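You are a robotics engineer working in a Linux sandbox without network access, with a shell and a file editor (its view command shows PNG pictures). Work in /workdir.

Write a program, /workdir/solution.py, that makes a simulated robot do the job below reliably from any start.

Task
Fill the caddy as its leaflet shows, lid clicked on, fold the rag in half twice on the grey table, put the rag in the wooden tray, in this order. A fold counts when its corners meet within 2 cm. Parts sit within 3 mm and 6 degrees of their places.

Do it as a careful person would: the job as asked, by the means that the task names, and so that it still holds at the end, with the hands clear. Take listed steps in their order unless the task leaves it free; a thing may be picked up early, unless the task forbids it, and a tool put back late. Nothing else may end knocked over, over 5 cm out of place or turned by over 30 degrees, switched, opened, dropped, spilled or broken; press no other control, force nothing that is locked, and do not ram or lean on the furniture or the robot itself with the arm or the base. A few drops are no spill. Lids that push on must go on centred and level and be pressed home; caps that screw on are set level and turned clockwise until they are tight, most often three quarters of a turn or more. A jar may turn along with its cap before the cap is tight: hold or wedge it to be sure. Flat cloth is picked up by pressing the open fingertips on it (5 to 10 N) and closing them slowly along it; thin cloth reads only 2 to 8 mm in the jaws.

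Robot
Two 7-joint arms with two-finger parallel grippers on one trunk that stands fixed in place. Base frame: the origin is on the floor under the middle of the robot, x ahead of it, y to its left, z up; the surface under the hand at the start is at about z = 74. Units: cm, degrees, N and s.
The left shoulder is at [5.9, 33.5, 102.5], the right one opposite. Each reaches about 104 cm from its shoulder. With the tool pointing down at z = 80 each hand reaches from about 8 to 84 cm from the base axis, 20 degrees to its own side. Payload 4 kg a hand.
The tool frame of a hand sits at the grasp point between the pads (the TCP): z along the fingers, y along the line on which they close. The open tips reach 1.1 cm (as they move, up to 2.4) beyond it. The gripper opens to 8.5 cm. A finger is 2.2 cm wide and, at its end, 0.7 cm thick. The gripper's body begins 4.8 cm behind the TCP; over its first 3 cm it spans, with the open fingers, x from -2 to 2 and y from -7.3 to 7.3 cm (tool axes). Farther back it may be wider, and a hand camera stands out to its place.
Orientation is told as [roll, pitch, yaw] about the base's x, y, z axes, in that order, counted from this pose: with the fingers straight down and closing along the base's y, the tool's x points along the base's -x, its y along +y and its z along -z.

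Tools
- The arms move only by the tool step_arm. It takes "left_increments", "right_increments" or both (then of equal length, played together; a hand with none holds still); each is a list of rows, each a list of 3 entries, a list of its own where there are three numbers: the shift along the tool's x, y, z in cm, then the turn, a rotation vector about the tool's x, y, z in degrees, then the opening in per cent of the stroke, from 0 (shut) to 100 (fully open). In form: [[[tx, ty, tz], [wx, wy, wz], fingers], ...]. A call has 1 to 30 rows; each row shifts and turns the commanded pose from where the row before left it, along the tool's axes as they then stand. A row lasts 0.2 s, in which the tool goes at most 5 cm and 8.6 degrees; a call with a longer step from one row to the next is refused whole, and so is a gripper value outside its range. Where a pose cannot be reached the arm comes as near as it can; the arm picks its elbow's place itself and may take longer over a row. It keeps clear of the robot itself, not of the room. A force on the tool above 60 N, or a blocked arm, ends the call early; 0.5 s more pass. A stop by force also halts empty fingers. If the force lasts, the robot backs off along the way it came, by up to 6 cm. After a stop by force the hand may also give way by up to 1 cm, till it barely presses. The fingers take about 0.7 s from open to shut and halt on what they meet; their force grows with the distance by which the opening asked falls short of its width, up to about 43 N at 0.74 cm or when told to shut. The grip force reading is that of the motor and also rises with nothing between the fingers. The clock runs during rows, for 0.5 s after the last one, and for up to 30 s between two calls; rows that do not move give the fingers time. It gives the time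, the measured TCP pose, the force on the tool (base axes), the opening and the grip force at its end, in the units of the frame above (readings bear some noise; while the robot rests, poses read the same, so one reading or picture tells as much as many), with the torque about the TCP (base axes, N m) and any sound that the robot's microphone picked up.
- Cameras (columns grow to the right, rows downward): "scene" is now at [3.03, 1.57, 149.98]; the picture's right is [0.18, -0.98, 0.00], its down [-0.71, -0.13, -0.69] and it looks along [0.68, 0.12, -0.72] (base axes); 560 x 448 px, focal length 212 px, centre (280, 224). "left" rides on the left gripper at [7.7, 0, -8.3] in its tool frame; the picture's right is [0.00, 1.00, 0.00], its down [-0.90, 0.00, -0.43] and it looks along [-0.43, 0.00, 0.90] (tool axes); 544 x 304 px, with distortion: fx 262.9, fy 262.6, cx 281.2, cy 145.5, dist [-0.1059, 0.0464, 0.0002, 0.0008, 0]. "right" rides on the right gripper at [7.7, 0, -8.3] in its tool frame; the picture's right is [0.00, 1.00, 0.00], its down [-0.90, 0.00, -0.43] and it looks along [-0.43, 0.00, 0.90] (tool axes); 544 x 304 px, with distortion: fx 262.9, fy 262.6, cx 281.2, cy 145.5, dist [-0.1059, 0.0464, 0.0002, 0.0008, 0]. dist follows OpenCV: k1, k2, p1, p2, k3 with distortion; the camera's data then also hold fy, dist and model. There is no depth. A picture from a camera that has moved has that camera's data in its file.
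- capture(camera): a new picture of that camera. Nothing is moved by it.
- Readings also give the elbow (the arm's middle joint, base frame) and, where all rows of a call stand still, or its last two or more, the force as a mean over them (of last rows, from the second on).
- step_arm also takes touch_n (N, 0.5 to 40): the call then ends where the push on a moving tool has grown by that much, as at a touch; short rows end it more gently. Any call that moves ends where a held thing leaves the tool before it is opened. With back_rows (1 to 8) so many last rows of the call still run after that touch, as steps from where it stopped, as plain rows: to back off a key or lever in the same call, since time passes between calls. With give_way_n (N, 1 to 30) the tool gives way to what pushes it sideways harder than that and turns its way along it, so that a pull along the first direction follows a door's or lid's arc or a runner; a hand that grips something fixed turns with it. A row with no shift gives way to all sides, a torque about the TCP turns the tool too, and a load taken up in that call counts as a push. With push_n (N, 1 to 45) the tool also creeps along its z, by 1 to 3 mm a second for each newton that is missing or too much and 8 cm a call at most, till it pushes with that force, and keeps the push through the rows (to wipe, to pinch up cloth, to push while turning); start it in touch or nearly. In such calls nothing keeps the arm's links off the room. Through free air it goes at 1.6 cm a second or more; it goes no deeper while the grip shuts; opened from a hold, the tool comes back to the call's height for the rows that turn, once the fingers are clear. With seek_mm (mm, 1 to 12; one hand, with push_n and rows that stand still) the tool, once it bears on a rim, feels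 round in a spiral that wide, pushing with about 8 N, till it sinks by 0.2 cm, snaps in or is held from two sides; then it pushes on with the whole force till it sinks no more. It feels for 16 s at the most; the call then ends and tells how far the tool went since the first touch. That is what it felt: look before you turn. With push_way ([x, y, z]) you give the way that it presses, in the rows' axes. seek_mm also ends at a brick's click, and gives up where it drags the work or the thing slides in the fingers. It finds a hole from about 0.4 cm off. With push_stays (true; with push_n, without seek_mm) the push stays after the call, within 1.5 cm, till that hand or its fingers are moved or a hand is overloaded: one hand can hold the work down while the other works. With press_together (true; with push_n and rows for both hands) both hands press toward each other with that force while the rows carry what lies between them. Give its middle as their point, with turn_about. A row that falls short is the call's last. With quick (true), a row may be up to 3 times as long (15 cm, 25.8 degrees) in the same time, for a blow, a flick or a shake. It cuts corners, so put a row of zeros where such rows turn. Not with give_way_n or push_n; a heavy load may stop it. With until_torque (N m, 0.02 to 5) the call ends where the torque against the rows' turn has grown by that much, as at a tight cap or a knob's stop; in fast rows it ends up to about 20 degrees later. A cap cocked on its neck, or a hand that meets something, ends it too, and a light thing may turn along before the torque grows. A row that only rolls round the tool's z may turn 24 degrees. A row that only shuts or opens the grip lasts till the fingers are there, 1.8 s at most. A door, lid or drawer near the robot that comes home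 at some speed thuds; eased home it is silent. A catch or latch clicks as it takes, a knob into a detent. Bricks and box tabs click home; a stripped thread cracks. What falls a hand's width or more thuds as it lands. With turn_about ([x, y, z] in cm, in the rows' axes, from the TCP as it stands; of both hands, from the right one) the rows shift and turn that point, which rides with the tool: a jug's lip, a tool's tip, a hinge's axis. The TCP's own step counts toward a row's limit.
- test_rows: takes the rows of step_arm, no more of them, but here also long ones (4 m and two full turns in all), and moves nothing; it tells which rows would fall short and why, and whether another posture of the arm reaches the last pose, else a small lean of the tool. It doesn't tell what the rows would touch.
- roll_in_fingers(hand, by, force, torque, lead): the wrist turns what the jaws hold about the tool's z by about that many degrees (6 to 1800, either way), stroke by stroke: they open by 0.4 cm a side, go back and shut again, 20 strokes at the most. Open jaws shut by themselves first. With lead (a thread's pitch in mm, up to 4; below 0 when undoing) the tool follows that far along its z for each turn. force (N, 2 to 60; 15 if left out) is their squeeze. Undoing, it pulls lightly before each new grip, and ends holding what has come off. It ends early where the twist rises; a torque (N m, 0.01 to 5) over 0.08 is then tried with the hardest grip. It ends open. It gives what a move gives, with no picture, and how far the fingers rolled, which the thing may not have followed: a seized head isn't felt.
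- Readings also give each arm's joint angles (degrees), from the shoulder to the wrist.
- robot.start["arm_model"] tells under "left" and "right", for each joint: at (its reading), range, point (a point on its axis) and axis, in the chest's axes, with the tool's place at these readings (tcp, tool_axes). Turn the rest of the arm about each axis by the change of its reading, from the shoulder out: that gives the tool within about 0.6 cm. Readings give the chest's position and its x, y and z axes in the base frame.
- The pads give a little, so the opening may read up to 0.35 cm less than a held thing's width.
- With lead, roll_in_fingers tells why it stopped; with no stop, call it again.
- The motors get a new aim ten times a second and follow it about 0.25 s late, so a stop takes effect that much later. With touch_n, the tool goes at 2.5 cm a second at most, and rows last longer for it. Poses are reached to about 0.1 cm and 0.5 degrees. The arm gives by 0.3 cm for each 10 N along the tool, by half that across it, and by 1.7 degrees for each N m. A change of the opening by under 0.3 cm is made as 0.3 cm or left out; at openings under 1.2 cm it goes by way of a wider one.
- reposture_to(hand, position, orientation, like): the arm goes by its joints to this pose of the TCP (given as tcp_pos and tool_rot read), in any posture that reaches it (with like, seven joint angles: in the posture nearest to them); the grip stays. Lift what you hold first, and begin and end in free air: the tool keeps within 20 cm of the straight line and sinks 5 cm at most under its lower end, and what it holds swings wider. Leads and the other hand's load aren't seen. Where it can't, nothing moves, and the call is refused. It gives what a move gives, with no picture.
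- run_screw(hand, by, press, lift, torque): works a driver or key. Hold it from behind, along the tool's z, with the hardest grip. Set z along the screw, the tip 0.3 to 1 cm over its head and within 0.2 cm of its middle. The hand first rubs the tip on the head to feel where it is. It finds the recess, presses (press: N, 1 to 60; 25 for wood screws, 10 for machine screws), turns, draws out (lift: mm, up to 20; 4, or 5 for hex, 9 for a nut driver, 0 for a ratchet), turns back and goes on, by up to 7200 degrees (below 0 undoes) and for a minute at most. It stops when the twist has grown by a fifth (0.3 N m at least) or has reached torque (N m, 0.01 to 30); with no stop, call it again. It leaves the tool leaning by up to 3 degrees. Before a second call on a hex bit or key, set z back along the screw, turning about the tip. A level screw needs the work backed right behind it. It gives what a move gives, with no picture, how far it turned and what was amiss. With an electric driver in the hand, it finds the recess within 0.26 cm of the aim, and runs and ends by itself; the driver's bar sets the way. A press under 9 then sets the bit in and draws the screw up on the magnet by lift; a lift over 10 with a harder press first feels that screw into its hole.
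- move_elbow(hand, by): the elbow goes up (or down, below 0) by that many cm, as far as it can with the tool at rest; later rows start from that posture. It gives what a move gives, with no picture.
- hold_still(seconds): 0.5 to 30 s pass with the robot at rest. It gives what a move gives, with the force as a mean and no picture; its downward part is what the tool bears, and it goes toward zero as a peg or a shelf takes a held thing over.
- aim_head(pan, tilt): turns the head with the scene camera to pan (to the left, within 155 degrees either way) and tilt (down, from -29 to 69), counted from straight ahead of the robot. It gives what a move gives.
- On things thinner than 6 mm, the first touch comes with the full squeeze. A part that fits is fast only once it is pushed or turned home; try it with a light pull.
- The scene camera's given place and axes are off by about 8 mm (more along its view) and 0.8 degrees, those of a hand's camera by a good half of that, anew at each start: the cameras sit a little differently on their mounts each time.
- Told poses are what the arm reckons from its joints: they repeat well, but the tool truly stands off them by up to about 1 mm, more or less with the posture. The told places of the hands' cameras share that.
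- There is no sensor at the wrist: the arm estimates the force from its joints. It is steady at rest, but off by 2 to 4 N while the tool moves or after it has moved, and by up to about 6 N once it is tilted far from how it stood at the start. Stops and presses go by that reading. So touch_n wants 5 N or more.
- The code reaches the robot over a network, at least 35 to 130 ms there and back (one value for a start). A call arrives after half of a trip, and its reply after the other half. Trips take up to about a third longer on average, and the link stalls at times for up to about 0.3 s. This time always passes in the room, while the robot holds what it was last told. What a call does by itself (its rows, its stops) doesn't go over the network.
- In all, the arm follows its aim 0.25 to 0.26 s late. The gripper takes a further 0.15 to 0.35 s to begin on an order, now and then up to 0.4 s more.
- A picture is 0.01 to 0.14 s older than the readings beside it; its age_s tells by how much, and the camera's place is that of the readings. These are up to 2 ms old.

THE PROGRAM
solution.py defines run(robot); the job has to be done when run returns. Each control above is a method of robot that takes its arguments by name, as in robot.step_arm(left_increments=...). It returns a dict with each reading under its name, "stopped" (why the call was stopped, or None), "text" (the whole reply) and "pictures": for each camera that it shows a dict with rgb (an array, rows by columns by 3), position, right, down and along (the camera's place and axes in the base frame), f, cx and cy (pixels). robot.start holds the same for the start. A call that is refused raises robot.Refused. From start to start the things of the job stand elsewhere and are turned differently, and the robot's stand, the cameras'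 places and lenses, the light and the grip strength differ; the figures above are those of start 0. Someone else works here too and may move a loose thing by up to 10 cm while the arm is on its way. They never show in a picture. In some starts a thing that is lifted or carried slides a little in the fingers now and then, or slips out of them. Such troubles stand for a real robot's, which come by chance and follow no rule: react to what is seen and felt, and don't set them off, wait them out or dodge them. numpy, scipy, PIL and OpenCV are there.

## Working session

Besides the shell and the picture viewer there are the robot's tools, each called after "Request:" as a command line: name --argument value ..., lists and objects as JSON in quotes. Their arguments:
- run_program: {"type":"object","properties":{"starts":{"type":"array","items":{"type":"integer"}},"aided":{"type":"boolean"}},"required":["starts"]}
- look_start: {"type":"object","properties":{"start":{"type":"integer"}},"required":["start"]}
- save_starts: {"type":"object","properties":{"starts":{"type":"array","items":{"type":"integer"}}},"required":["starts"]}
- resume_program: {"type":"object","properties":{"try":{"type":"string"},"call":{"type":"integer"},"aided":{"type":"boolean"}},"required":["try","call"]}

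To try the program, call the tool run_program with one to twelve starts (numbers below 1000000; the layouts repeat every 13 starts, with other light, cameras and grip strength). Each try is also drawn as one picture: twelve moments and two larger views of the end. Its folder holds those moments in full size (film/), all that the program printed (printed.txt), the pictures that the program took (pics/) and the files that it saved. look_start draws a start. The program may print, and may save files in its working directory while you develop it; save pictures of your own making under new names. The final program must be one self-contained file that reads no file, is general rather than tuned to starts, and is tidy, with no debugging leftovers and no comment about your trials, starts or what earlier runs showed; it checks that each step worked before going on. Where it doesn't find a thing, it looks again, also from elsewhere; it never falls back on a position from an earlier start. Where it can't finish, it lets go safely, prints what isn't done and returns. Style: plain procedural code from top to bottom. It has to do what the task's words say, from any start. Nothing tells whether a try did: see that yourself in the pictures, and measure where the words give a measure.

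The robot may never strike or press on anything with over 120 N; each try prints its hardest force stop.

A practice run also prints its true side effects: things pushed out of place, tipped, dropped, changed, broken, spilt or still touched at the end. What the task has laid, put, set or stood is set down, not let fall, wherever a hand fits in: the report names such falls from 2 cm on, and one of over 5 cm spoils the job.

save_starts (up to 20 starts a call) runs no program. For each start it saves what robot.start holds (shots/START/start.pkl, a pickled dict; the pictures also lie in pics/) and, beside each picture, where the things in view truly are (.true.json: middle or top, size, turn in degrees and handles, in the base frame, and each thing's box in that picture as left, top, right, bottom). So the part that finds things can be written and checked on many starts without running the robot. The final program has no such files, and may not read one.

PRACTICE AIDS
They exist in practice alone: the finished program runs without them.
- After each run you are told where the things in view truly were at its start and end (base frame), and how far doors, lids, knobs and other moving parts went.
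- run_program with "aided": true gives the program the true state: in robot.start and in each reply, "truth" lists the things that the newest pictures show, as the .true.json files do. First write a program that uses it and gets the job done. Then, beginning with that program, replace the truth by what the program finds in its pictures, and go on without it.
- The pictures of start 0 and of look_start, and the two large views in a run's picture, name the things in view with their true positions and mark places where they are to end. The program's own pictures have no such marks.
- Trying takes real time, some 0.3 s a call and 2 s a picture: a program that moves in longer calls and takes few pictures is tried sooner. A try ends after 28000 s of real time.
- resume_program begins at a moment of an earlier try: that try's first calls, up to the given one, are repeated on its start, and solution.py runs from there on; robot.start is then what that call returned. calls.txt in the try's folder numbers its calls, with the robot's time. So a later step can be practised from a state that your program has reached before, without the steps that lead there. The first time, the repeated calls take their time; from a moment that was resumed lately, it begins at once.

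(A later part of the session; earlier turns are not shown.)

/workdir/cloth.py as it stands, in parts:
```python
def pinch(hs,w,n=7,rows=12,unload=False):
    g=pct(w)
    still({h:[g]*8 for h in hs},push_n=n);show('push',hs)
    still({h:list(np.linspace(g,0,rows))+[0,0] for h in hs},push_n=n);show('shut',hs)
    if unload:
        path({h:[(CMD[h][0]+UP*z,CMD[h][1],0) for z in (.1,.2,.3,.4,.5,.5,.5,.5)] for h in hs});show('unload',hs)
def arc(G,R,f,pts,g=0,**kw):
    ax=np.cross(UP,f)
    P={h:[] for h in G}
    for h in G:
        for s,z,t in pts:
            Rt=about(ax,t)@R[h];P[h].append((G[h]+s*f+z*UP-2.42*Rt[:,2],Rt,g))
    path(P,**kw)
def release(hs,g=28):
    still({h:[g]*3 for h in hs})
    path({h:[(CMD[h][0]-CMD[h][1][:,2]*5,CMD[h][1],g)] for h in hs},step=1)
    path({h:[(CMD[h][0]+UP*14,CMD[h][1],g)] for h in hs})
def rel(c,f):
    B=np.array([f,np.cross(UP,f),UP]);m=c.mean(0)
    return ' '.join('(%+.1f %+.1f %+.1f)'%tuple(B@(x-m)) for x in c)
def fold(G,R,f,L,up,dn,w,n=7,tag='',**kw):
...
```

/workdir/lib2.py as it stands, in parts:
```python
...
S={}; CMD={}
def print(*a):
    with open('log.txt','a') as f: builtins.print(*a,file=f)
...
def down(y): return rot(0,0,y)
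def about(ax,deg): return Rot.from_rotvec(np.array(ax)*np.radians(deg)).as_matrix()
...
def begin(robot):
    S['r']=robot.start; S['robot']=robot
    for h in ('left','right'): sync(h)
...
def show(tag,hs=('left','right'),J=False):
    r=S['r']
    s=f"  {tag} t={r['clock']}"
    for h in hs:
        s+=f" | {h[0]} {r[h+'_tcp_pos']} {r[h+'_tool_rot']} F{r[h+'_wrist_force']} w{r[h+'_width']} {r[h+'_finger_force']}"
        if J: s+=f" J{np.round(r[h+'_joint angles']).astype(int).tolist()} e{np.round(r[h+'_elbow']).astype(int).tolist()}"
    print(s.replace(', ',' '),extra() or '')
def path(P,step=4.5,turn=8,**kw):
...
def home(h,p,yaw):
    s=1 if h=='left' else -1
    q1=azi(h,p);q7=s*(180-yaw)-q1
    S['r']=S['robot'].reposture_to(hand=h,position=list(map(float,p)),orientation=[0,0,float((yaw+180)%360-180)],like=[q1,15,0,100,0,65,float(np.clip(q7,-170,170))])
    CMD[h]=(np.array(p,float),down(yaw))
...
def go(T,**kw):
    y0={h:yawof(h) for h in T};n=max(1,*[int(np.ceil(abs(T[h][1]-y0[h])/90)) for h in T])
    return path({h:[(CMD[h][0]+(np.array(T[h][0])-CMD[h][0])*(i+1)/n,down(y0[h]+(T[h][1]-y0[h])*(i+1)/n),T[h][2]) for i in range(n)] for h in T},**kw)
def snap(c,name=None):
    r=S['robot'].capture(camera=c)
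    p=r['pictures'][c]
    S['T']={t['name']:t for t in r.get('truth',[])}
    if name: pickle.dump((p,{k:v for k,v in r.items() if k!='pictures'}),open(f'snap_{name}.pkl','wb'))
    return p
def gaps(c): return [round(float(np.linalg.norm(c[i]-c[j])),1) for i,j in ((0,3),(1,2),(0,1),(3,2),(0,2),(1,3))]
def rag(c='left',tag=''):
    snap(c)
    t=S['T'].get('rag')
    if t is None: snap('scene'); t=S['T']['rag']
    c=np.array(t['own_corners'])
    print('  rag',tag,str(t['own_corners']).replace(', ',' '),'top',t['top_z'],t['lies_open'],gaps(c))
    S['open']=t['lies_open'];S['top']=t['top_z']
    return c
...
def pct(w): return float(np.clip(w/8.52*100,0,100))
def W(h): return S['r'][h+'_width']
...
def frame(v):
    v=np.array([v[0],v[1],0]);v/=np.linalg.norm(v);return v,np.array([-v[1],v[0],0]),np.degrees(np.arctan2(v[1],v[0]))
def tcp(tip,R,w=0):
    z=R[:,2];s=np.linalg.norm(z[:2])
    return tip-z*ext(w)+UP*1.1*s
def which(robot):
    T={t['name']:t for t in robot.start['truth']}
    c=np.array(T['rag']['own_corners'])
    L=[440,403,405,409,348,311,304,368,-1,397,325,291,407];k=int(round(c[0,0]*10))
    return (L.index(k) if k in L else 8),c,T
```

Request:
run_program --starts '[4,5,6,7,10,11]' --aided true

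```text
start 4: the program ran to its end; ended at 161 s after 59 calls; force stops 0; side effects: none; picture: runs/011_start4/film.png
truly, at the start (base frame, cm): paste caddy middle [37.7, -38.2, 75.4], turned 91.0 degrees; paste jar middle [52.9, -26.2, 77.0], turned 166.0 degrees; sponge damper middle [58.3, -37.6, 75.7], turned -145.0 degrees; round brush middle [50.0, -41.5, 75.9], turned -89.0 degrees; jar lid middle [68.3, -46.8, 74.7], turned -25.0 degrees; rag middle [51.4, -1.0, 74.1], its own corners [[34.8, 16.9, 74.1], [37.0, -19.3, 74.1], [67.1, -18.3, 74.1], [64.8, 17.8, 74.3]], 100% lying open; grey table top [60.3, -4.0, 74.0], turned -90.0 degrees; wooden tray top [49.3, 31.5, 74.5], turned -90.0 degrees; brush rest middle [49.8, -40.0, 74.9], turned -89.0 degrees
truly, at the end (base frame, cm): paste caddy middle [37.7, -38.2, 75.4], turned 91.0 degrees; paste jar middle [52.9, -26.2, 77.0], turned 166.0 degrees; sponge damper middle [58.3, -37.6, 75.7], turned -145.0 degrees; round brush middle [50.0, -41.5, 75.9], turned -89.0 degrees; jar lid middle [68.3, -46.8, 74.7], turned -25.0 degrees; rag middle [46.1, -2.2, 74.4], its own corners [[38.8, 15.2, 74.1], [39.0, -18.5, 74.2], [39.6, -19.2, 74.1], [39.9, 14.8, 74.1]], 48% lying open; grey table top [60.3, -4.0, 74.0], turned -90.0 degrees; wooden tray top [49.3, 31.5, 74.5], turned -90.0 degrees; leaflet middle [78.1, 3.1, 87.3], turned -92.0 degrees; wooden tray middle [49.3, 31.5, 75.5], turned -90.0 degrees; brush rest middle [49.8, -40.0, 74.9], turned -89.0 degrees

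start 5: the program ran to its end; ended at 151 s after 58 calls; force stops 0; side effects: none; picture: runs/011_start5/film.png
truly, at the start (base frame, cm): paste caddy middle [40.8, -48.3, 75.4], turned -2.0 degrees; paste jar middle [63.2, -32.7, 77.0], turned -65.0 degrees; sponge damper middle [71.5, -43.0, 75.7], turned 75.0 degrees; round brush middle [56.3, -37.5, 75.9], turned -87.0 degrees; jar lid middle [55.1, -50.5, 74.7], turned -12.0 degrees; rag middle [49.8, -7.5, 74.1], its own corners [[31.1, 8.1, 74.1], [37.9, -27.4, 74.1], [67.5, -22.7, 74.1], [60.8, 12.9, 74.3]], 100% lying open; grey table top [60.3, -4.0, 74.0], turned -90.0 degrees; wooden tray top [49.3, 31.5, 74.5], turned -90.0 degrees; brush rest middle [56.0, -36.0, 74.9], turned -87.0 degrees
truly, at the end (base frame, cm): paste caddy middle [40.8, -48.3, 75.4], turned -2.0 degrees; paste jar middle [63.2, -32.7, 77.0], turned -65.0 degrees; sponge damper middle [71.5, -43.0, 75.7], turned 75.0 degrees; round brush middle [56.3, -37.5, 75.9], turned -87.0 degrees; jar lid middle [55.1, -50.5, 74.7], turned -12.0 degrees; rag middle [52.2, -7.7, 74.3], its own corners [[36.7, 9.0, 74.1], [41.1, -26.5, 74.1], [65.4, -24.3, 74.1], [63.1, 11.5, 74.3]], 87% lying open; grey table top [60.3, -4.0, 74.0], turned -90.0 degrees; wooden tray top [49.3, 31.5, 74.5], turned -90.0 degrees; brush rest middle [56.0, -36.0, 74.9], turned -87.0 degrees; wooden tray middle [49.3, 31.5, 75.5], turned -90.0 degrees; leaflet middle [78.2, 7.6, 87.3], turned -88.0 degrees

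start 6: the program ran to its end; ended at 153 s after 59 calls; force stops 0; side effects: none; picture: runs/011_start6/film.png
truly, at the start (base frame, cm): paste caddy middle [34.9, -36.4, 75.4], turned -76.0 degrees; paste jar middle [56.5, -43.9, 77.0], turned 159.0 degrees; sponge damper middle [48.9, -49.3, 75.7], turned 84.0 degrees; round brush middle [51.8, -30.7, 75.9], turned -109.0 degrees; jar lid middle [70.3, -31.9, 74.7], turned -17.0 degrees; rag middle [46.5, -6.0, 74.1], its own corners [[30.4, 12.3, 74.1], [31.6, -23.9, 74.1], [61.6, -23.8, 74.1], [60.4, 12.5, 74.3]], 100% lying open; grey table top [55.3, -4.0, 74.0], turned -90.0 degrees; wooden tray top [44.3, 31.5, 74.5], turned -90.0 degrees; brush rest middle [52.1, -29.2, 74.9], turned -109.0 degrees; leaflet middle [72.6, 1.4, 87.3], turned -87.0 degrees
truly, at the end (base frame, cm): paste caddy middle [34.9, -36.4, 75.4], turned -76.0 degrees; paste jar middle [56.5, -43.9, 77.0], turned 159.0 degrees; sponge damper middle [48.9, -49.3, 75.7], turned 84.0 degrees; round brush middle [51.8, -30.7, 75.9], turned -109.0 degrees; jar lid middle [70.3, -31.9, 74.7], turned -17.0 degrees; rag middle [41.2, -7.0, 74.3], its own corners [[35.4, 11.1, 74.1], [31.8, -22.1, 74.3], [32.8, -23.8, 74.1], [37.7, 11.3, 74.1]], 50% lying open; grey table top [55.3, -4.0, 74.0], turned -90.0 degrees; wooden tray top [44.3, 31.5, 74.5], turned -90.0 degrees; brush rest middle [52.1, -29.2, 74.9], turned -109.0 degrees; leaflet middle [72.6, 1.4, 87.3], turned -87.0 degrees; wooden tray middle [44.3, 31.5, 75.5], turned -90.0 degrees

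start 7: the program ran to its end; ended at 160 s after 59 calls; force stops 0; side effects: none; picture: runs/011_start7/film.png
truly, at the start (base frame, cm): paste caddy middle [42.2, -37.1, 75.4], turned -98.0 degrees; paste jar middle [69.2, -37.2, 77.0], turned -102.0 degrees; sponge damper middle [78.5, -35.5, 75.7], turned 82.0 degrees; round brush middle [60.6, -34.1, 75.9], turned -71.0 degrees; jar lid middle [68.1, -47.2, 74.7], turned -97.0 degrees; rag middle [50.2, -5.3, 74.1], its own corners [[36.8, 15.0, 74.1], [33.0, -21.0, 74.1], [62.8, -24.9, 74.1], [66.5, 11.0, 74.3]], 100% lying open; grey table top [60.3, -4.0, 74.0], turned -90.0 degrees; wooden tray top [49.3, 31.5, 74.5], turned -90.0 degrees; brush rest middle [59.9, -32.8, 74.9], turned -71.0 degrees; wooden tray middle [49.3, 31.5, 75.5], turned -90.0 degrees; leaflet middle [77.3, -3.6, 87.3], turned -91.0 degrees
truly, at the end (base frame, cm): paste caddy middle [42.2, -37.1, 75.4], turned -98.0 degrees; paste jar middle [69.2, -37.2, 77.0], turned -102.0 degrees; sponge damper middle [78.5, -35.5, 75.7], turned 82.0 degrees; round brush middle [60.6, -34.1, 75.9], turned -71.0 degrees; jar lid middle [68.1, -47.2, 74.7], turned -97.0 degrees; rag middle [44.4, -5.8, 74.3], its own corners [[41.3, 13.1, 74.1], [32.5, -19.0, 74.3], [32.9, -20.6, 74.1], [43.1, 12.7, 74.1]], 51% lying open; wooden tray top [49.3, 31.5, 74.5], turned -90.0 degrees; leaflet middle [77.3, -3.6, 87.3], turned -91.0 degrees; brush rest middle [59.9, -32.8, 74.9], turned -71.0 degrees; wooden tray middle [49.3, 31.5, 75.5], turned -90.0 degrees

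start 10: the program ran to its end; ended at 169 s after 59 calls; force stops 0; side effects: none; picture: runs/011_start10/film.png
truly, at the start (base frame, cm): paste caddy middle [40.3, -34.6, 75.4], turned -56.0 degrees; paste jar middle [64.2, -27.8, 77.0], turned -100.0 degrees; sponge damper middle [69.5, -37.4, 75.7], turned -107.0 degrees; round brush middle [54.0, -28.5, 75.9], turned -90.0 degrees; jar lid middle [59.9, -37.3, 74.7], turned -167.0 degrees; rag middle [48.5, 6.7, 74.1], its own corners [[32.5, 25.1, 74.1], [33.6, -11.1, 74.1], [63.6, -11.1, 74.1], [62.5, 25.1, 74.3]], 100% lying open; grey table top [60.3, 6.0, 74.0], turned -90.0 degrees; wooden tray top [49.3, 41.5, 74.5], turned -90.0 degrees; leaflet middle [77.8, 0.9, 87.3], turned -91.0 degrees; brush rest middle [53.8, -27.0, 74.9], turned -90.0 degrees
truly, at the end (base frame, cm): paste caddy middle [40.3, -34.6, 75.4], turned -56.0 degrees; paste jar middle [64.2, -27.8, 77.0], turned -100.0 degrees; sponge damper middle [69.5, -37.4, 75.7], turned -107.0 degrees; round brush middle [54.0, -28.5, 75.9], turned -90.0 degrees; jar lid middle [59.9, -37.3, 74.7], turned -167.0 degrees; rag middle [43.2, 6.5, 74.4], its own corners [[35.1, 23.5, 74.1], [35.6, -9.0, 74.2], [36.0, -9.5, 74.1], [36.7, 23.5, 74.1]], 49% lying open; wooden tray top [49.3, 41.5, 74.5], turned -90.0 degrees; leaflet middle [77.8, 0.9, 87.3], turned -91.0 degrees; brush rest middle [53.8, -27.0, 74.9], turned -90.0 degrees; wooden tray middle [49.3, 41.5, 75.5], turned -90.0 degrees

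start 11: the program ran to its end; ended at 150 s after 59 calls; force stops 0; side effects: none; picture: runs/011_start11/film.png
truly, at the start (base frame, cm): paste caddy middle [36.8, -35.0, 75.4], turned 83.0 degrees; paste jar middle [55.7, -26.0, 77.0], turned 168.0 degrees; sponge damper middle [61.2, -40.3, 75.7], turned -16.0 degrees; round brush middle [51.5, -38.7, 75.9], turned -89.0 degrees; jar lid middle [64.6, -29.1, 74.7], turned -86.0 degrees; rag middle [45.3, -2.2, 74.1], its own corners [[29.1, 16.0, 74.1], [30.6, -20.2, 74.1], [60.6, -19.8, 74.1], [59.1, 16.3, 74.3]], 100% lying open; grey table top [55.3, -4.0, 74.0], turned -90.0 degrees; wooden tray top [44.3, 31.5, 74.5], turned -90.0 degrees; brush rest middle [51.3, -37.2, 74.9], turned -89.0 degrees; leaflet middle [72.6, 8.0, 87.3], turned -89.0 degrees
truly, at the end (base frame, cm): paste caddy middle [36.8, -35.0, 75.4], turned 83.0 degrees; paste jar middle [55.7, -26.0, 77.0], turned 168.0 degrees; sponge damper middle [61.2, -40.3, 75.7], turned -16.0 degrees; round brush middle [51.5, -38.7, 75.9], turned -89.0 degrees; jar lid middle [64.6, -29.1, 74.7], turned -86.0 degrees; rag middle [39.9, -3.5, 74.3], its own corners [[33.3, 14.4, 74.1], [30.7, -18.6, 74.3], [31.7, -20.4, 74.1], [35.1, 14.3, 74.1]], 50% lying open; wooden tray top [44.3, 31.5, 74.5], turned -90.0 degrees; leaflet middle [72.6, 8.0, 87.3], turned -89.0 degrees; brush rest middle [51.3, -37.2, 74.9], turned -89.0 degrees; wooden tray middle [44.3, 31.5, 75.5], turned -90.0 degrees
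```

```bash
cd /workdir; grep -h '^=\|^!!' runs/011_*/log.txt | cut -c1-200
```

```text
== 10
= w6 n7 io1 c0 w [0.43, 0.73] pre [18.5 17.9 18.3 17.6] in [2.8 3.2 3.  2.6] top 76.6 res [0.5 0.3 0.1 0.4] 75.5 72.9
= w6 n7 io1 c0 w [0.43, 0.41] pre [18.1 17.4 18.  17.4] in [2.7 3.  3.  2.6] top 77.2 res [0.2 0.  0.  0.1] 75.5 88.9
= w6 n7 io1 c0 w [0.43, 0.41] pre [18.  17.3 18.  17.3] in [2.5 2.8 2.7 2.4] top 77.1 res [ 0.1 -0.2 -0.2 -0. ] 75.5 106.1
= w4.3 n7 io1 c0 w [0.32, 0.19] pre [18.  17.4 18.  17.5] in [1.4 1.9 1.7 1.3] top 76.4 res [0.1 1.2 1.2 0. ] 75.8 124.8
= w4.3 n7 io1 c0 w [0.27, 0.35] pre [17.3 16.8 17.4 16.9] in [1.7 0.9 1.1 1.6] top 76.1 res [0.5 0.6 0.7 0.3] 76.2 148.3
= w4.3 n7 io1 c0 w [0.32, 1.0] pre [16.7 16.3 16.8 16.5] in [1.4 0.5 0.5 1.2] top 76.5 res [-0.   0.5  0.5 -0.2] 76.2 160.8
== 11
= w5 n7 io1 c24 w [0.36, 0.36] pre [18.5 17.7 18.4 17.5] in [2.  2.1 2.1 1.7] top 76.2 res [0.4 0.2 0.2 0.1] 75.6 69.8
= w5 n7 io1 c24 w [0.44, 0.36] pre [18.1 17.4 18.1 17.5] in [1.6 2.6 2.2 1.6] top 76.1 res [ 0.1  0.2 -0.1  0.1] 75.6 85.2
= w5 n7 io1 c24 w [1.12, 0.36] pre [18.  17.2 18.2 17.4] in [1.5 2.  1.8 1.6] top 76.1 res [ 0.4  0.  -0.1  0.5] 76.0 101.2
= w5 n7 io1 c8 w [1.12, 0.36] pre [17.8 17.  18.  17.2] in [1.3 2.4 1.7 1.3] top 76.1 res [ 0.1  0.6 -0.   0.1] 75.6 114.9
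= w5 n7 io1 c8 w [1.04, 0.44] pre [17.6 16.5 18.1 17. ] in [1.6 2.1 2.  1.5] top 76.4 res [0.3 0.2 0.1 0.1] 75.7 131.8
= w5 n7 io1 c8 w [0.4, 0.92] pre [17.4 16.3 18.  17. ] in [2.  2.4 2.3 1.6] top 76.9 res [ 0.4  0.2  0.2 -0. ] 76.3 145.2
== 4
= w5 n7 io1 c0 w [0.5, 0.43] pre [18.4 17.8 18.2 17.6] in [1.7 2.  1.9 1.8] top 76.2 res [0.1 0.3 0.2 0.1] 75.5 66.8
= w5 n7 io1 c0 w [0.68, 0.47] pre [18.2 17.6 18.1 17.5] in [2.  2.1 2.2 1.9] top 76.2 res [0.5 0.1 0.2 0.4] 75.5 82.6
= w5 n7 io1 c0 w [0.83, 0.43] pre [17.9 17.3 17.8 17.2] in [1.5 2.4 2.2 1.5] top 76.3 res [0.  0.3 0.2 0. ] 75.7 100.1
= w5 n7 io3 c0 w [0.36, 0.43] pre [17.7 17.2 17.7 17.1] in [2.2 3.1 2.8 2.1] top 77.0 res [0.8 0.4 0.1 0.6] 75.9 116.1
= w5 n7 io3 c0 w [0.47, 0.83] pre [17.1 16.6 17.3 16.8] in [1.6 2.5 2.5 1.7] top 77.3 res [ 0.4 -0.1 -0.1  0.5] 76.2 135.1
= w5 n7 io3 c0 w [0.47, 0.29] pre [17.  16.4 17.2 16.5] in [1.4 2.3 2.4 1.4] top 77.3 res [-0.1 -0.2 -0.1 -0.2] 76.4 151.9
== 5
= b0 w4.5 w [0.29, 0.19] pre [15.6 14.5 15.5 14.5] in [2.  2.2 1.6 2.1] top 75.6 res [0.3 1.2 0.2 0.2] 75.0 32.0
= b0.5 w4.5 w [0.43, 0.19] pre [15.5 13.6 15.  14. ] in [1.8 1.6 0.8 1.7] top 75.7 res [ 0.1  0.8 -0.7 -0.1] 75.0 49.9
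= b1 w4.5 w [0.29, 0.24] pre [15.8 13.2 15.4 13.7] in [2.2 1.1 1.4 1.2] top 75.9 res [ 0.7  0.8  0.3 -0.8] 75.7 65.5
= b1.5 w4.5 w [0.29, 0.36] pre [15.6 12.9 14.6 14. ] in [3.  0.2 1.  2. ] top 75.7 res [ 2.8 -0.  -0.5  0.2] 75.6 79.8
= b2 w4.5 w [0.31, 0.84] pre [13.6 13.8 14.3 13. ] in [-0.4  1.1  2.7  1.4] top 75.9 res [-0.4  1.   2.7 -0.7] 75.7 95.7
= b3 w4.5 w [0.43, 0.79] pre [13.6 12.4 11.9 14.1] in [0.2 0.5 0.8 1.1] top 76.4 res [ 0.2  0.4  0.1 -0.6] 75.7 114.5
= b0 w3 w [0.24, 0.24] pre [13.7 12.3 11.6 14.4] in [ 0.6  1.4 -0.7  1.2] top 75.7 res [-0.7 -0.2 -0.7 -0.3] 75.6 132.3
= b0 w6 w [0.24, 0.31] pre [14.5 12.5 12.3 14.7] in [3.  2.6 1.3 3.1] top 76.9 res [ 2.6 -0.6  1.   0. ] 76.0 146.4
== 6
= w5 n12 io1 c0 w [0.26, 0.49] pre [18.4 17.8 18.4 17.7] in [2.1 2.5 2.5 2. ] top 76.5 res [0.6 0.6 0.6 0.5] 75.6 65.9
= w5 n12 io1 c0 w [0.59, 0.82] pre [17.8 17.2 17.8 17.2] in [1.5 2.2 2.  1.6] top 76.3 res [0.2 0.2 0.1 0.2] 75.6 84.6
= w5 n12 io1 c0 w [0.96, 0.82] pre [17.6 17.  17.7 17.1] in [1.1 2.  1.9 1.2] top 76.3 res [-0.4  0.2  0.1 -0.4] 75.6 98.2
= w5 n12 io3 c0 w [0.53, 0.33] pre [17.8 17.1 17.9 17.2] in [2.1 2.4 1.9 1.5] top 76.4 res [ 0.7  0.3 -0.2  0.1] 75.6 113.4
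= w5 n12 io3 c0 w [0.59, 0.56] pre [17.2 16.7 17.9 17.4] in [1.7 2.2 2.  1.4] top 76.9 res [ 0.1  0.3 -0.  -0.2] 76.0 132.1
= w5 n12 io3 c0 w [0.53, 0.53] pre [17.  16.5 18.  17.5] in [1.5 2.3 2.1 1.6] top 77.2 res [0.1 0.1 0.  0. ] 76.4 148.3
== 7
!! None ['left hand out of reach, approached as far as the arm can: row 4 (row 4: joint 6 at its end (1 is at the should']
= w5 n4 io1 c0 w [0.44, 0.39] pre [18.4 17.7 18.4 17.7] in [1.8 2.1 1.9 1.8] top 76.3 res [-0.   0.5  0.4 -0. ] 75.6 65.0
= w5 n4 io1 c0 w [0.6, 0.39] pre [18.1 17.4 18.2 17.5] in [2.1 1.9 2.  1.8] top 76.2 res [0.5 0.  0.  0.3] 75.6 82.4
= w5 n4 io1 c0 w [0.47, 0.44] pre [17.8 17.2 18.  17.4] in [1.4 2.6 2.7 1.5] top 76.2 res [0.1 0.2 0.2 0.1] 75.6 97.8
= w5 n4 io3 c0 w [0.44, 0.29] pre [17.7 17.1 17.8 17.3] in [2.3 2.7 2.8 1.7] top 76.6 res [ 0.6  0.5  0.6 -0. ] 75.6 114.4
= w5 n4 io3 c0 w [0.99, 0.29] pre [17.  16.8 17.4 17.2] in [1.4 1.7 1.3 1.5] top 76.3 res [ 0.1  0.3 -0.3  0.1] 75.5 132.6
= w5 n4 io3 c0 w [0.52, 0.31] pre [16.9 16.5 17.6 17.2] in [1.5 1.7 1.4 1.7] top 76.8 res [ 0.   0.  -0.2  0.2] 75.9 156.6
```

```bash
cd /workdir && cat >> cloth.py <<'EOF'
def carry(G,R,C0,pts,g=0,**kw):
    # pts: (x, y, z, turn about the vertical, lay tilt); C0 is the middle between the finger tips
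    P={h:[] for h in G}
    for x,y,z,yaw,t in pts:
        Z=about(UP,yaw);T=about(S['axis'],t)
        for h in G:
            Rt=Z@T@R[h];P[h].append((np.array([x,y,74+z])+Z@(G[h]-C0)-2.42*Rt[:,2],Rt,g))
    return path(P,**kw)
def second(c,edge,w=6,io=1,ic=2.3,t=6,n=7,bias=.25,yc=3,turn=90,tilt=30,low=11,**kw):
    e=c[0]+c[3]-c[1]-c[2];ex,ey,a=frame([e[1],-e[0]]);m=c.mean(0)+bias*ey;m[2]=74
    R={'left':about(ey,t)@down(a+180),'right':about(ey,-t)@down(a)}
    G={'right':m+io*ex,'left':m+(14.6-ic)*ex};g=pct(w)
    go({'right':(G['right']-14*ey-3*ex+22*UP,a+360,g),'left':(G['left']+10*ey+22*UP,a+180,g)})
    path({h:[(tcp(G[h],R[h],w)+12*UP,R[h],g),(tcp(G[h],R[h],w)+1*UP,R[h],g)] for h in G});show('above',J=True)
    pinch(list(G),w,n,**kw)
    c1=rag('left');sg=-np.sign((c-c.mean(0))@ey)
    print('= pinch w',[(W(h),S['r'][h+'_finger_force']) for h in G],'in',sg*((c1-c)@ey),'left',-sg*((c1-m)@ey),'top',S['top'])
    C=(G['left']+G['right'])/2;S['axis']=ex
    carry(G,R,C,[(C[0],C[1],4,0,0)],step=.7)
    carry(G,R,C,[(C[0],C[1],19,0,0)],step=2)
    c=rag('left','hang');print('= hang w',[(W(h),S['r'][h+'_finger_force']) for h in G],rel(c,-ey),'z %.1f'%(c[:,2].mean()-93),'top',S['top'])
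    T=turn-a
    carry(G,R,C,[(edge-3,yc,19,T,0)],step=2,turn=5);show('turned',J=True)
    carry(G,R,C,[(edge-3,yc,low,T,0),(edge+6,yc,low-2,T,0),(edge+15,yc,5,T,tilt*.7),(edge+21,yc,1.2,T,tilt)],step=1.5);show('laid',J=True)
    f=about(UP,T)@-ey
    c=rag('left','laid');print('= laid',rel(c,f),max(gaps(c)))
    release(list(G))
    c=rag('left','end');snap('right');print('= end ',rel(c,f),'MAX',max(gaps(c)),'top',S['top'],S['open'])
    return c
def first(c,edge):
    ex,ey,a=frame(c[3]-c[0]+c[2]-c[1]);c[:,2]=74
    home('left',[45,20,100],a+270);home('right',[45,-22,100],a+90)
    R={'left':down(a-90),'right':down(a+90)}
    G={'left':(c[0]+c[3])/2-3*ey+.2*ex,'right':(c[1]+c[2])/2+3*ey+.2*ex}
    c=fold(G,R,ex,15,[(-4,9,0),(-20,16,0)],[(-20,11,0),(-12,9,0),(-3,5,20),(2,1.2,30)],5.6,tag='1')
    print('= fold1',c[0]-c[3],c[1]-c[2],S['top'])
    return c
EOF
cat > main.py <<'EOF'
def run(robot):
    import os
    begin(robot);k=int(os.getcwd().split('start')[-1])
    s,c,T=which(robot);edge=T['grey table']['top'][0]-29
    v={0:dict(io=1,turn=80),1:dict(io=2,turn=80),2:dict(io=1,turn=70,unload=True),4:dict(io=2,turn=70,unload=True),6:dict(io=1,turn=90),7:dict(io=.3,turn=90)}[k]
    print('==',k,v)
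    c=first(c,edge)
    c=second(c,edge,**v)
EOF
cat lib2.py cloth.py main.py > solution.py
```

```text
(no output)
```

Request:
run_program --starts '[0,1,2,4,6,7]' --aided true

```text
start 0: the program ran to its end; ended at 102 s after 31 calls; force stops 0; side effects: none; picture: runs/012_start0/film.png
truly, at the start (base frame, cm): paste caddy middle [49.2, -24.7, 75.4], turned -88.0 degrees; paste jar middle [71.3, -11.2, 77.0], turned 64.0 degrees; sponge damper middle [70.8, -19.3, 75.7], turned -79.0 degrees; round brush middle [60.2, -26.9, 75.9], turned -76.0 degrees; jar lid middle [80.4, -25.3, 74.7], turned -108.0 degrees; rag middle [59.5, 10.2, 74.1], its own corners [[44.0, 29.0, 74.1], [44.1, -7.2, 74.1], [74.1, -8.0, 74.1], [74.0, 28.2, 74.3]], 100% lying open; grey table top [70.3, 11.0, 74.0], turned -90.0 degrees; wooden tray top [59.3, 46.5, 74.5], turned -90.0 degrees; brush rest middle [59.7, -25.4, 74.9], turned -76.0 degrees
truly, at the end (base frame, cm): paste caddy middle [49.2, -24.7, 75.4], turned -88.0 degrees; paste jar middle [71.3, -11.2, 77.0], turned 64.0 degrees; sponge damper middle [70.8, -19.3, 75.7], turned -79.0 degrees; round brush middle [60.2, -26.9, 75.9], turned -76.0 degrees; jar lid middle [80.4, -25.3, 74.7], turned -108.0 degrees; rag middle [46.7, 4.5, 74.8], its own corners [[38.0, -5.0, 72.7], [40.6, -4.9, 74.1], [39.1, 2.9, 69.9], [38.4, -0.3, 72.6]], 28% lying open; grey table top [70.3, 11.0, 74.0], turned -90.0 degrees; wooden tray top [59.3, 46.5, 74.5], turned -90.0 degrees; brush rest middle [59.7, -25.4, 74.9], turned -76.0 degrees; leaflet middle [88.9, 11.3, 87.3], turned -91.0 degrees; wooden tray middle [59.3, 46.5, 75.5], turned -90.0 degrees

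start 1: the program ran to its end; ended at 83 s after 31 calls; force stops 0; side effects: none; picture: runs/012_start1/film.png
truly, at the start (base frame, cm): paste caddy middle [46.6, -33.9, 75.4], turned 108.0 degrees; paste jar middle [66.6, -29.0, 77.0], turned 3.0 degrees; sponge damper middle [69.1, -39.9, 75.7], turned -18.0 degrees; round brush middle [59.5, -38.5, 75.9], turned -86.0 degrees; jar lid middle [70.6, -48.4, 74.7], turned 173.0 degrees; rag middle [56.9, -2.7, 74.1], its own corners [[40.3, 15.1, 74.1], [42.6, -21.0, 74.1], [72.6, -19.9, 74.1], [70.3, 16.2, 74.3]], 100% lying open; grey table top [65.3, -4.0, 74.0], turned -90.0 degrees; wooden tray top [54.3, 31.5, 74.5], turned -90.0 degrees; brush rest middle [59.2, -37.1, 74.9], turned -86.0 degrees; wooden tray middle [54.3, 31.5, 75.5], turned -90.0 degrees; leaflet middle [83.3, -3.4, 87.3], turned -89.0 degrees
truly, at the end (base frame, cm): paste caddy middle [46.6, -33.9, 75.4], turned 108.0 degrees; paste jar middle [66.6, -29.0, 77.0], turned 3.0 degrees; sponge damper middle [69.1, -39.9, 75.7], turned -18.0 degrees; round brush middle [59.5, -38.5, 75.9], turned -86.0 degrees; rag middle [45.0, 3.0, 74.6], its own corners [[34.9, -4.3, 74.0], [36.3, -4.2, 74.1], [34.3, 0.2, 74.0], [36.9, -2.7, 74.3]], 29% lying open; grey table top [65.3, -4.0, 74.0], turned -90.0 degrees; wooden tray top [54.3, 31.5, 74.5], turned -90.0 degrees; wooden tray middle [54.3, 31.5, 75.5], turned -90.0 degrees; leaflet middle [83.3, -3.4, 87.3], turned -89.0 degrees; brush rest middle [59.2, -37.1, 74.9], turned -86.0 degrees

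start 2: the program ran to its end; ended at 89 s after 32 calls; force stops 0; side effects: none; picture: runs/012_start2/film.png
truly, at the start (base frame, cm): paste caddy middle [48.2, -24.2, 75.4], turned -96.0 degrees; paste jar middle [66.5, -21.1, 77.0], turned 37.0 degrees; sponge damper middle [75.7, -18.0, 75.7], turned 22.0 degrees; round brush middle [59.0, -21.1, 75.9], turned -84.0 degrees; jar lid middle [76.2, -33.6, 74.7], turned 78.0 degrees; rag middle [54.5, 4.2, 74.1], its own corners [[40.5, 24.2, 74.1], [37.7, -12.0, 74.1], [67.6, -15.1, 74.1], [70.4, 21.0, 74.3]], 100% lying open; grey table top [65.3, 6.0, 74.0], turned -90.0 degrees; wooden tray top [54.3, 41.5, 74.5], turned -90.0 degrees; brush rest middle [58.6, -19.6, 74.9], turned -84.0 degrees
truly, at the end (base frame, cm): paste caddy middle [48.2, -24.2, 75.4], turned -96.0 degrees; paste jar middle [66.5, -21.1, 77.0], turned 37.0 degrees; sponge damper middle [75.7, -18.0, 75.7], turned 22.0 degrees; round brush middle [59.0, -21.1, 75.9], turned -84.0 degrees; jar lid middle [76.2, -33.6, 74.7], turned 78.0 degrees; rag middle [47.2, 4.7, 75.0], its own corners [[35.7, -1.4, 74.1], [37.6, 0.3, 74.1], [36.9, 4.7, 74.1], [36.7, 4.0, 74.1]], 28% lying open; grey table top [65.3, 6.0, 74.0], turned -90.0 degrees; wooden tray top [54.3, 41.5, 74.5], turned -90.0 degrees; brush rest middle [58.6, -19.6, 74.9], turned -84.0 degrees; leaflet middle [84.1, 16.4, 87.3], turned -86.0 degrees; wooden tray middle [54.3, 41.5, 75.5], turned -90.0 degrees

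start 4: the program ran to its end; ended at 93 s after 32 calls; force stops 0; side effects: none; picture: runs/012_start4/film.png
truly, at the start (base frame, cm): paste caddy middle [37.7, -38.2, 75.4], turned 91.0 degrees; paste jar middle [52.9, -26.2, 77.0], turned 166.0 degrees; sponge damper middle [58.3, -37.6, 75.7], turned -145.0 degrees; round brush middle [50.0, -41.5, 75.9], turned -89.0 degrees; jar lid middle [68.3, -46.8, 74.7], turned -25.0 degrees; rag middle [51.4, -1.0, 74.1], its own corners [[34.8, 16.9, 74.1], [37.0, -19.3, 74.1], [67.1, -18.3, 74.1], [64.8, 17.8, 74.3]], 100% lying open; grey table top [60.3, -4.0, 74.0], turned -90.0 degrees; wooden tray top [49.3, 31.5, 74.5], turned -90.0 degrees; brush rest middle [49.8, -40.0, 74.9], turned -89.0 degrees
truly, at the end (base frame, cm): paste caddy middle [37.7, -38.2, 75.4], turned 91.0 degrees; paste jar middle [52.9, -26.2, 77.0], turned 166.0 degrees; sponge damper middle [58.3, -37.6, 75.7], turned -145.0 degrees; round brush middle [50.0, -41.5, 75.9], turned -89.0 degrees; jar lid middle [68.3, -46.8, 74.7], turned -25.0 degrees; rag middle [44.8, 4.0, 74.7], its own corners [[33.1, -1.5, 74.1], [36.0, -2.8, 74.2], [33.4, 5.0, 74.1], [34.7, 2.2, 74.1]], 29% lying open; grey table top [60.3, -4.0, 74.0], turned -90.0 degrees; wooden tray top [49.3, 31.5, 74.5], turned -90.0 degrees; leaflet middle [78.1, 3.1, 87.3], turned -92.0 degrees; wooden tray middle [49.3, 31.5, 75.5], turned -90.0 degrees; brush rest middle [49.8, -40.0, 74.9], turned -89.0 degrees

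start 6: the program ran to its end; ended at 87 s after 31 calls; force stops 0; side effects: none; picture: runs/012_start6/film.png
truly, at the start (base frame, cm): paste caddy middle [34.9, -36.4, 75.4], turned -76.0 degrees; paste jar middle [56.5, -43.9, 77.0], turned 159.0 degrees; sponge damper middle [48.9, -49.3, 75.7], turned 84.0 degrees; round brush middle [51.8, -30.7, 75.9], turned -109.0 degrees; jar lid middle [70.3, -31.9, 74.7], turned -17.0 degrees; rag middle [46.5, -6.0, 74.1], its own corners [[30.4, 12.3, 74.1], [31.6, -23.9, 74.1], [61.6, -23.8, 74.1], [60.4, 12.5, 74.3]], 100% lying open; grey table top [55.3, -4.0, 74.0], turned -90.0 degrees; wooden tray top [44.3, 31.5, 74.5], turned -90.0 degrees; brush rest middle [52.1, -29.2, 74.9], turned -109.0 degrees; leaflet middle [72.6, 1.4, 87.3], turned -87.0 degrees
truly, at the end (base frame, cm): paste caddy middle [34.9, -36.4, 75.4], turned -76.0 degrees; paste jar middle [56.5, -43.9, 77.0], turned 159.0 degrees; round brush middle [51.8, -30.7, 75.9], turned -109.0 degrees; jar lid middle [70.3, -31.9, 74.7], turned -17.0 degrees; rag middle [35.4, 4.4, 74.5], its own corners [[26.1, -2.5, 74.1], [28.3, -5.3, 74.1], [23.1, 4.1, 73.4], [25.1, 2.6, 74.2]], 32% lying open; grey table top [55.3, -4.0, 74.0], turned -90.0 degrees; wooden tray top [44.3, 31.5, 74.5], turned -90.0 degrees; wooden tray middle [44.3, 31.5, 75.5], turned -90.0 degrees; leaflet middle [72.6, 1.4, 87.3], turned -87.0 degrees; brush rest middle [52.1, -29.2, 74.9], turned -109.0 degrees

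start 7: the program ran to its end; ended at 81 s after 31 calls; force stops 0; side effects: none; picture: runs/012_start7/film.png
truly, at the start (base frame, cm): paste caddy middle [42.2, -37.1, 75.4], turned -98.0 degrees; paste jar middle [69.2, -37.2, 77.0], turned -102.0 degrees; sponge damper middle [78.5, -35.5, 75.7], turned 82.0 degrees; round brush middle [60.6, -34.1, 75.9], turned -71.0 degrees; jar lid middle [68.1, -47.2, 74.7], turned -97.0 degrees; rag middle [50.2, -5.3, 74.1], its own corners [[36.8, 15.0, 74.1], [33.0, -21.0, 74.1], [62.8, -24.9, 74.1], [66.5, 11.0, 74.3]], 100% lying open; grey table top [60.3, -4.0, 74.0], turned -90.0 degrees; wooden tray top [49.3, 31.5, 74.5], turned -90.0 degrees; brush rest middle [59.9, -32.8, 74.9], turned -71.0 degrees; wooden tray middle [49.3, 31.5, 75.5], turned -90.0 degrees; leaflet middle [77.3, -3.6, 87.3], turned -91.0 degrees
truly, at the end (base frame, cm): paste caddy middle [42.2, -37.1, 75.4], turned -98.0 degrees; paste jar middle [69.2, -37.2, 77.0], turned -102.0 degrees; sponge damper middle [78.5, -35.5, 75.7], turned 82.0 degrees; round brush middle [60.6, -34.1, 75.9], turned -71.0 degrees; rag middle [37.7, 5.2, 74.7], its own corners [[31.4, -7.1, 74.1], [30.0, -3.2, 74.1], [29.3, 6.2, 70.0], [28.4, 2.7, 72.6]], 32% lying open; grey table top [60.3, -4.0, 74.0], turned -90.0 degrees; wooden tray top [49.3, 31.5, 74.5], turned -90.0 degrees; wooden tray middle [49.3, 31.5, 75.5], turned -90.0 degrees; leaflet middle [77.3, -3.6, 87.3], turned -91.0 degrees; brush rest middle [59.9, -32.8, 74.9], turned -71.0 degrees
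```

```bash
cd /workdir; grep -h '^=\|^!!\|turned' runs/012_*/log.txt | sed 's/F\[[^]]*\]//g' | cut -c1-260
```

```text
== 0 {'io': 1, 'turn': 80}
!! None ['right hand out of reach, approached as far as the arm can: row 22 (row 22: joint 4, 6 at its end (1 is at the ']
!! None ['right hand out of reach, approached as far as the arm can: row 3 (row 3: joint 3, 4, 6 at its end (1 is at the']
!! None ['right hand out of reach, approached as far as the arm can: row 2 (row 2: joint 4, 6 at its end (1 is at the sh']
= fold1 [-3.6  1.3  0. ] [-3.7  1.   0. ] 75.8
= pinch w [(0.32, 42.7), (0.48, 6.6)] in [2.9 3.3 2.  2.1] left [15.5 14.6 16.8 15.1] top 76.7
= hang w [(0.32, 42.8), (0.43, 4.7)] (-1.9 -2.8 +0.5) (-0.5 -2.4 +1.2) (+1.8 +3.4 -2.4) (+0.6 +1.8 +0.7) z -15.8 top 95.4
  turned t=92.9 | l [39.29 8.8 95.32] [0.3 -6.2 -100.1]  w0.32 43.1 J[23 18 -11 103 -3 56 -112] e[18 28 142] | r [37.25 -2.82 95.37] [0.3 -5.9 80.1]  w0.32 43.2 J[-4 63 -102 100 63 91 159] e[43 -36 122] 
!! None ['right hand out of reach, approached as far as the arm can: row 16 (row 16: joint 7 at its end (1 is at the sho']
= laid (-0.7 -3.2 +0.0) (+1.6 -3.1 +2.0) (-0.3 +4.9 -2.4) (-0.7 +1.4 +0.2) 9.3
!! None ['right hand out of reach, approached as far as the arm can: row 2 (row 2: joint 6, 7 at its end (1 is at the sh']
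= end  (-0.5 -3.3 +0.4) (+2.1 -2.8 +1.8) (-0.7 +4.7 -2.4) (-0.9 +1.4 +0.3) MAX 9.0 top 76.9 0.28
== 1 {'io': 2, 'turn': 80}
!! None ['right hand out of reach, approached as far as the arm can: row 4 (row 4: joint 6 at its end (1 is at the shoul']
!! None ['right hand out of reach, approached as far as the arm can: row 1 (row 1: joint 6 at its end (1 is at the shoul']
= fold1 [-1.1  2.   0. ] [-3.5  1.8  0. ] 76.1
= pinch w [(0.79, 8.8), (0.32, 24.9)] in [3.  2.8 2.5 3. ] left [15.8 14.6 16.7 13.8] top 76.9
= hang w [(0.79, 8.4), (0.32, 24.2)] (-0.6 -0.7 -0.2) (+0.7 -1.1 +0.6) (+0.1 +1.9 -1.8) (-0.3 -0.2 +1.4) z -15.4 top 94.9
  turned t=73.9 | l [34.33 8.32 95.38] [0.2 -6.2 -100.2]  w0.32 24.8 J[32 13 -5 110 -5 54 -114] e[14 28 143] | r [32.13 -2.37 95.14] [-0.4 -6.1 80.1]  w0.72 7.4 J[-3 52 -95 106 55 78 157] e[39 -36 129] 
!! None ['right hand out of reach, approached as far as the arm can: row 19 (row 19: joint 6, 7 at its end (1 is at the ']
= laid (-0.3 -1.7 -0.1) (+0.9 -1.3 +0.0) (-1.8 +2.7 -0.1) (+1.2 +0.3 +0.2) 4.8
!! None ['right hand out of reach, approached as far as the arm can: row 2 (row 2: joint 6, 7 at its end (1 is at the sh']
= end  (-0.4 -1.6 -0.1) (+0.9 -1.3 +0.0) (-1.8 +2.7 -0.1) (+1.3 +0.3 +0.2) MAX 4.8 top 76.7 0.29
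== 2 {'io': 1, 'turn': 70, 'unload': True}
!! None ['left hand out of reach, approached as far as the arm can: row 2 (row 2: joint 6 at its end (1 is at the should']
= fold1 [-1.9  1.7  0. ] [-3.3  1.7  0. ] 75.8
= pinch w [(0.33, 42.9), (0.33, 42.7)] in [3.3 2.8 2.4 2.5] left [15.2 14.8 16.6 14.6] top 77.1
= hang w [(0.33, 43.5), (0.33, 42.7)] (-1.8 -2.8 +0.5) (+0.3 -1.9 +1.1) (+1.2 +2.5 -1.1) (+0.3 +2.3 -0.5) z -15.9 top 95.4
  turned t=78.2 | l [35.25 8.59 95.26] [-0.1 -6.1 -110.2]  w0.33 42.7 J[29 15 -7 108 -5 56 -103] e[16 28 143] | r [31.23 -2.65 95.1] [0.1 -5.9 70.1]  w0.26 42.7 J[-4 46 -90 108 51 73 150] e[36 -36 132] 
!! None ['right hand out of reach, approached as far as the arm can: row 22 (row 22: joint 6, 7 at its end (1 is at the ']
= laid (+0.3 -3.4 +0.0) (+1.4 -1.2 +0.0) (-0.8 +2.7 +0.0) (-0.9 +2.0 +0.0) 6.2
!! None ['right hand out of reach, approached as far as the arm can: row 5 (row 5: joint 6, 7 at its end (1 is at the sh']
!! None ['left hand out of reach, approached as far as the arm can: row 4 (row 4: joint 6 at its end (1 is at the should']
= end  (+0.2 -3.5 +0.0) (+1.4 -1.2 +0.0) (-0.8 +2.7 +0.0) (-0.7 +2.0 +0.0) MAX 6.2 top 77.8 0.28
== 4 {'io': 2, 'turn': 70, 'unload': True}
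!! None ['right hand out of reach, approached as far as the arm can: row 4 (row 4: joint 6 at its end (1 is at the shoul']
= fold1 [-3.1  1.3  0. ] [-3.5  0.8  0. ] 75.3
= pinch w [(0.32, 44.6), (0.32, 44.4)] in [3.2 3.2 2.2 2.1] left [15.5 14.6 16.7 14.9] top 77.0
= hang w [(0.32, 45.1), (0.32, 45.6)] (-1.7 -2.8 +0.6) (-1.0 -1.4 +1.1) (+1.9 +2.8 -2.4) (+0.9 +1.4 +0.6) z -15.9 top 95.5
  turned t=81.0 | l [30.08 7.88 95.44] [0.3 -6.2 -109.7]  w0.32 44.2 J[31 11 -12 114 -4 53 -110] e[13 30 144] | r [26.37 -2.16 95.07] [-0.1 -6.3 69.6]  w0.32 44.9 J[0 49 -97 113 54 76 137] e[37 -34 131] 
!! None ['right hand out of reach, approached as far as the arm can: row 25 (row 25: joint 6, 7 at its end (1 is at the ']
= laid (-0.4 -2.6 -0.0) (+2.8 -2.8 +0.1) (-2.3 +3.7 -0.0) (-0.1 +1.6 -0.0) 8.3
!! None ['right hand out of reach, approached as far as the arm can: row 5 (row 5: joint 6, 7 at its end (1 is at the sh']
!! None ['left hand out of reach, approached as far as the arm can: row 4 (row 4: joint 6 at its end (1 is at the should']
= end  (-0.4 -2.5 -0.0) (+2.8 -2.7 +0.1) (-2.3 +3.7 -0.0) (-0.1 +1.5 -0.0) MAX 8.2 top 77.2 0.29
== 6 {'io': 1, 'turn': 90}
= fold1 [-0.5  2.1  0. ] [-3.5  2.   0. ] 76.3
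= pinch w [(0.96, 39.2), (0.73, 7.1)] in [2.5 2.7 2.6 2.1] left [16.4 14.7 16.7 14.7] top 76.8
= hang w [(0.96, 39.0), (0.4, 38.8)] (-2.1 -1.6 +0.6) (+1.2 -4.5 +2.1) (+2.6 +3.9 -1.7) (-1.7 +2.3 -0.9) z -17.2 top 95.1
  turned t=77.1 | l [23.31 9.05 95.35] [0.0 -6.1 -90.4]  w0.36 39.0 J[39 2 -11 124 -5 50 -137] e[8 32 145] | r [23.25 -2.99 95.32] [0.0 -6.2 89.9]  w0.99 38.6 J[-2 40 -92 115 44 66 162] e[32 -35 135] 
!! None ['right hand out of reach, approached as far as the arm can: row 21 (row 21: joint 6, 7 at its end (1 is at the ']
= laid (+0.4 -2.1 +0.2) (+2.7 -5.1 +0.2) (-2.5 +4.4 -0.6) (-0.5 +2.8 +0.3) 10.9
!! None ['right hand out of reach, approached as far as the arm can: row 4 (row 4: joint 6, 7 at its end (1 is at the sh']
= end  (+0.5 -2.2 +0.1) (+2.7 -5.0 +0.1) (-2.5 +4.4 -0.5) (-0.5 +2.9 +0.2) MAX 10.8 top 77.2 0.32
== 7 {'io': 0.3, 'turn': 90}
!! None ['left hand out of reach, approached as far as the arm can: row 3 (row 3: joint 6 at its end (1 is at the should']
= fold1 [-3.3  1.5  0. ] [-3.4  1.3  0. ] 75.5
= pinch w [(0.99, 42.4), (0.31, 43.3)] in [2.5 2.1 1.3 1.9] left [15.8 15.6 17.4 15.2] top 76.2
= hang w [(0.99, 41.4), (0.31, 43.6)] (-1.5 -5.0 +1.6) (+0.9 -2.9 +0.6) (+1.7 +4.7 -1.8) (-1.1 +3.3 -0.5) z -17.1 top 94.7
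  turned t=71.9 | l [28.11 9.23 95.15] [0.1 -6.0 -90.2]  w0.31 43.2 J[30 7 -14 119 -3 50 -132] e[10 31 144] | r [28.31 -3.24 95.2] [0.1 -6.3 89.9]  w0.99 41.2 J[-4 50 -96 111 52 75 163] e[37 -37 130] 
!! None ['right hand out of reach, approached as far as the arm can: row 18 (row 18: joint 6, 7 at its end (1 is at the ']
= laid (+1.3 -6.7 +1.4) (+0.3 -2.9 +1.4) (-0.3 +6.5 -2.8) (-1.4 +2.9 +0.0) 13.9
!! None ['right hand out of reach, approached as far as the arm can: row 2 (row 2: joint 6, 7 at its end (1 is at the sh']
= end  (+1.6 -6.8 +1.4) (+0.2 -2.9 +1.4) (-0.5 +6.6 -2.7) (-1.4 +3.1 -0.1) MAX 14.1 top 78.1 0.32
```

```bash
cd /workdir && cat > main.py <<'EOF'
def run(robot):
    import os
    begin(robot);k=int(os.getcwd().split('start')[-1])
    s,c,T=which(robot)
    ex,ey,a=frame(c[3]-c[0]+c[2]-c[1]);c[:,2]=74
    b={4:-2.4,5:-1.8,6:-1.3,7:-.9,10:.3,11:.6,1:.9,2:1.4,3:2.0,9:2.6}[k]
    home('left',[45,20,100],a+270);home('right',[45,-22,100],a+90)
    if k==4:
        go({'left':([45,30,105],a+270,100),'right':(c.mean(0)+36*UP-6*ey,a+90,100)});snap('right','top')
    R={'left':down(a-90),'right':down(a+90)};w=4.5;g=pct(w)
    G={'left':(c[0]+c[3])/2-3*ey+b*ex,'right':(c[1]+c[2])/2+3*ey+b*ex}
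    path({h:[(tcp(G[h],R[h],w)+12*UP,R[h],g),(tcp(G[h],R[h],w)+1*UP,R[h],g)] for h in G})
    pinch(list(G),w,7);c1=rag('left');sg=-np.sign((c-c.mean(0))@ex);top=S['top'];ws=[W(h) for h in G]
    arc(G,R,ex,[(0,20,0)],step=2)
    c2=rag('left')
    print('==',k,'b',b,ws,'in',sg*((c1-c)@ex),top,[W(h) for h in G],'len',94-c2[:,2],'diff',c2[3,2]-c2[0,2],c2[2,2]-c2[1,2],'top',S['top']-94)
EOF
cat lib2.py cloth.py main.py > solution.py
```

```text
(no output)
```

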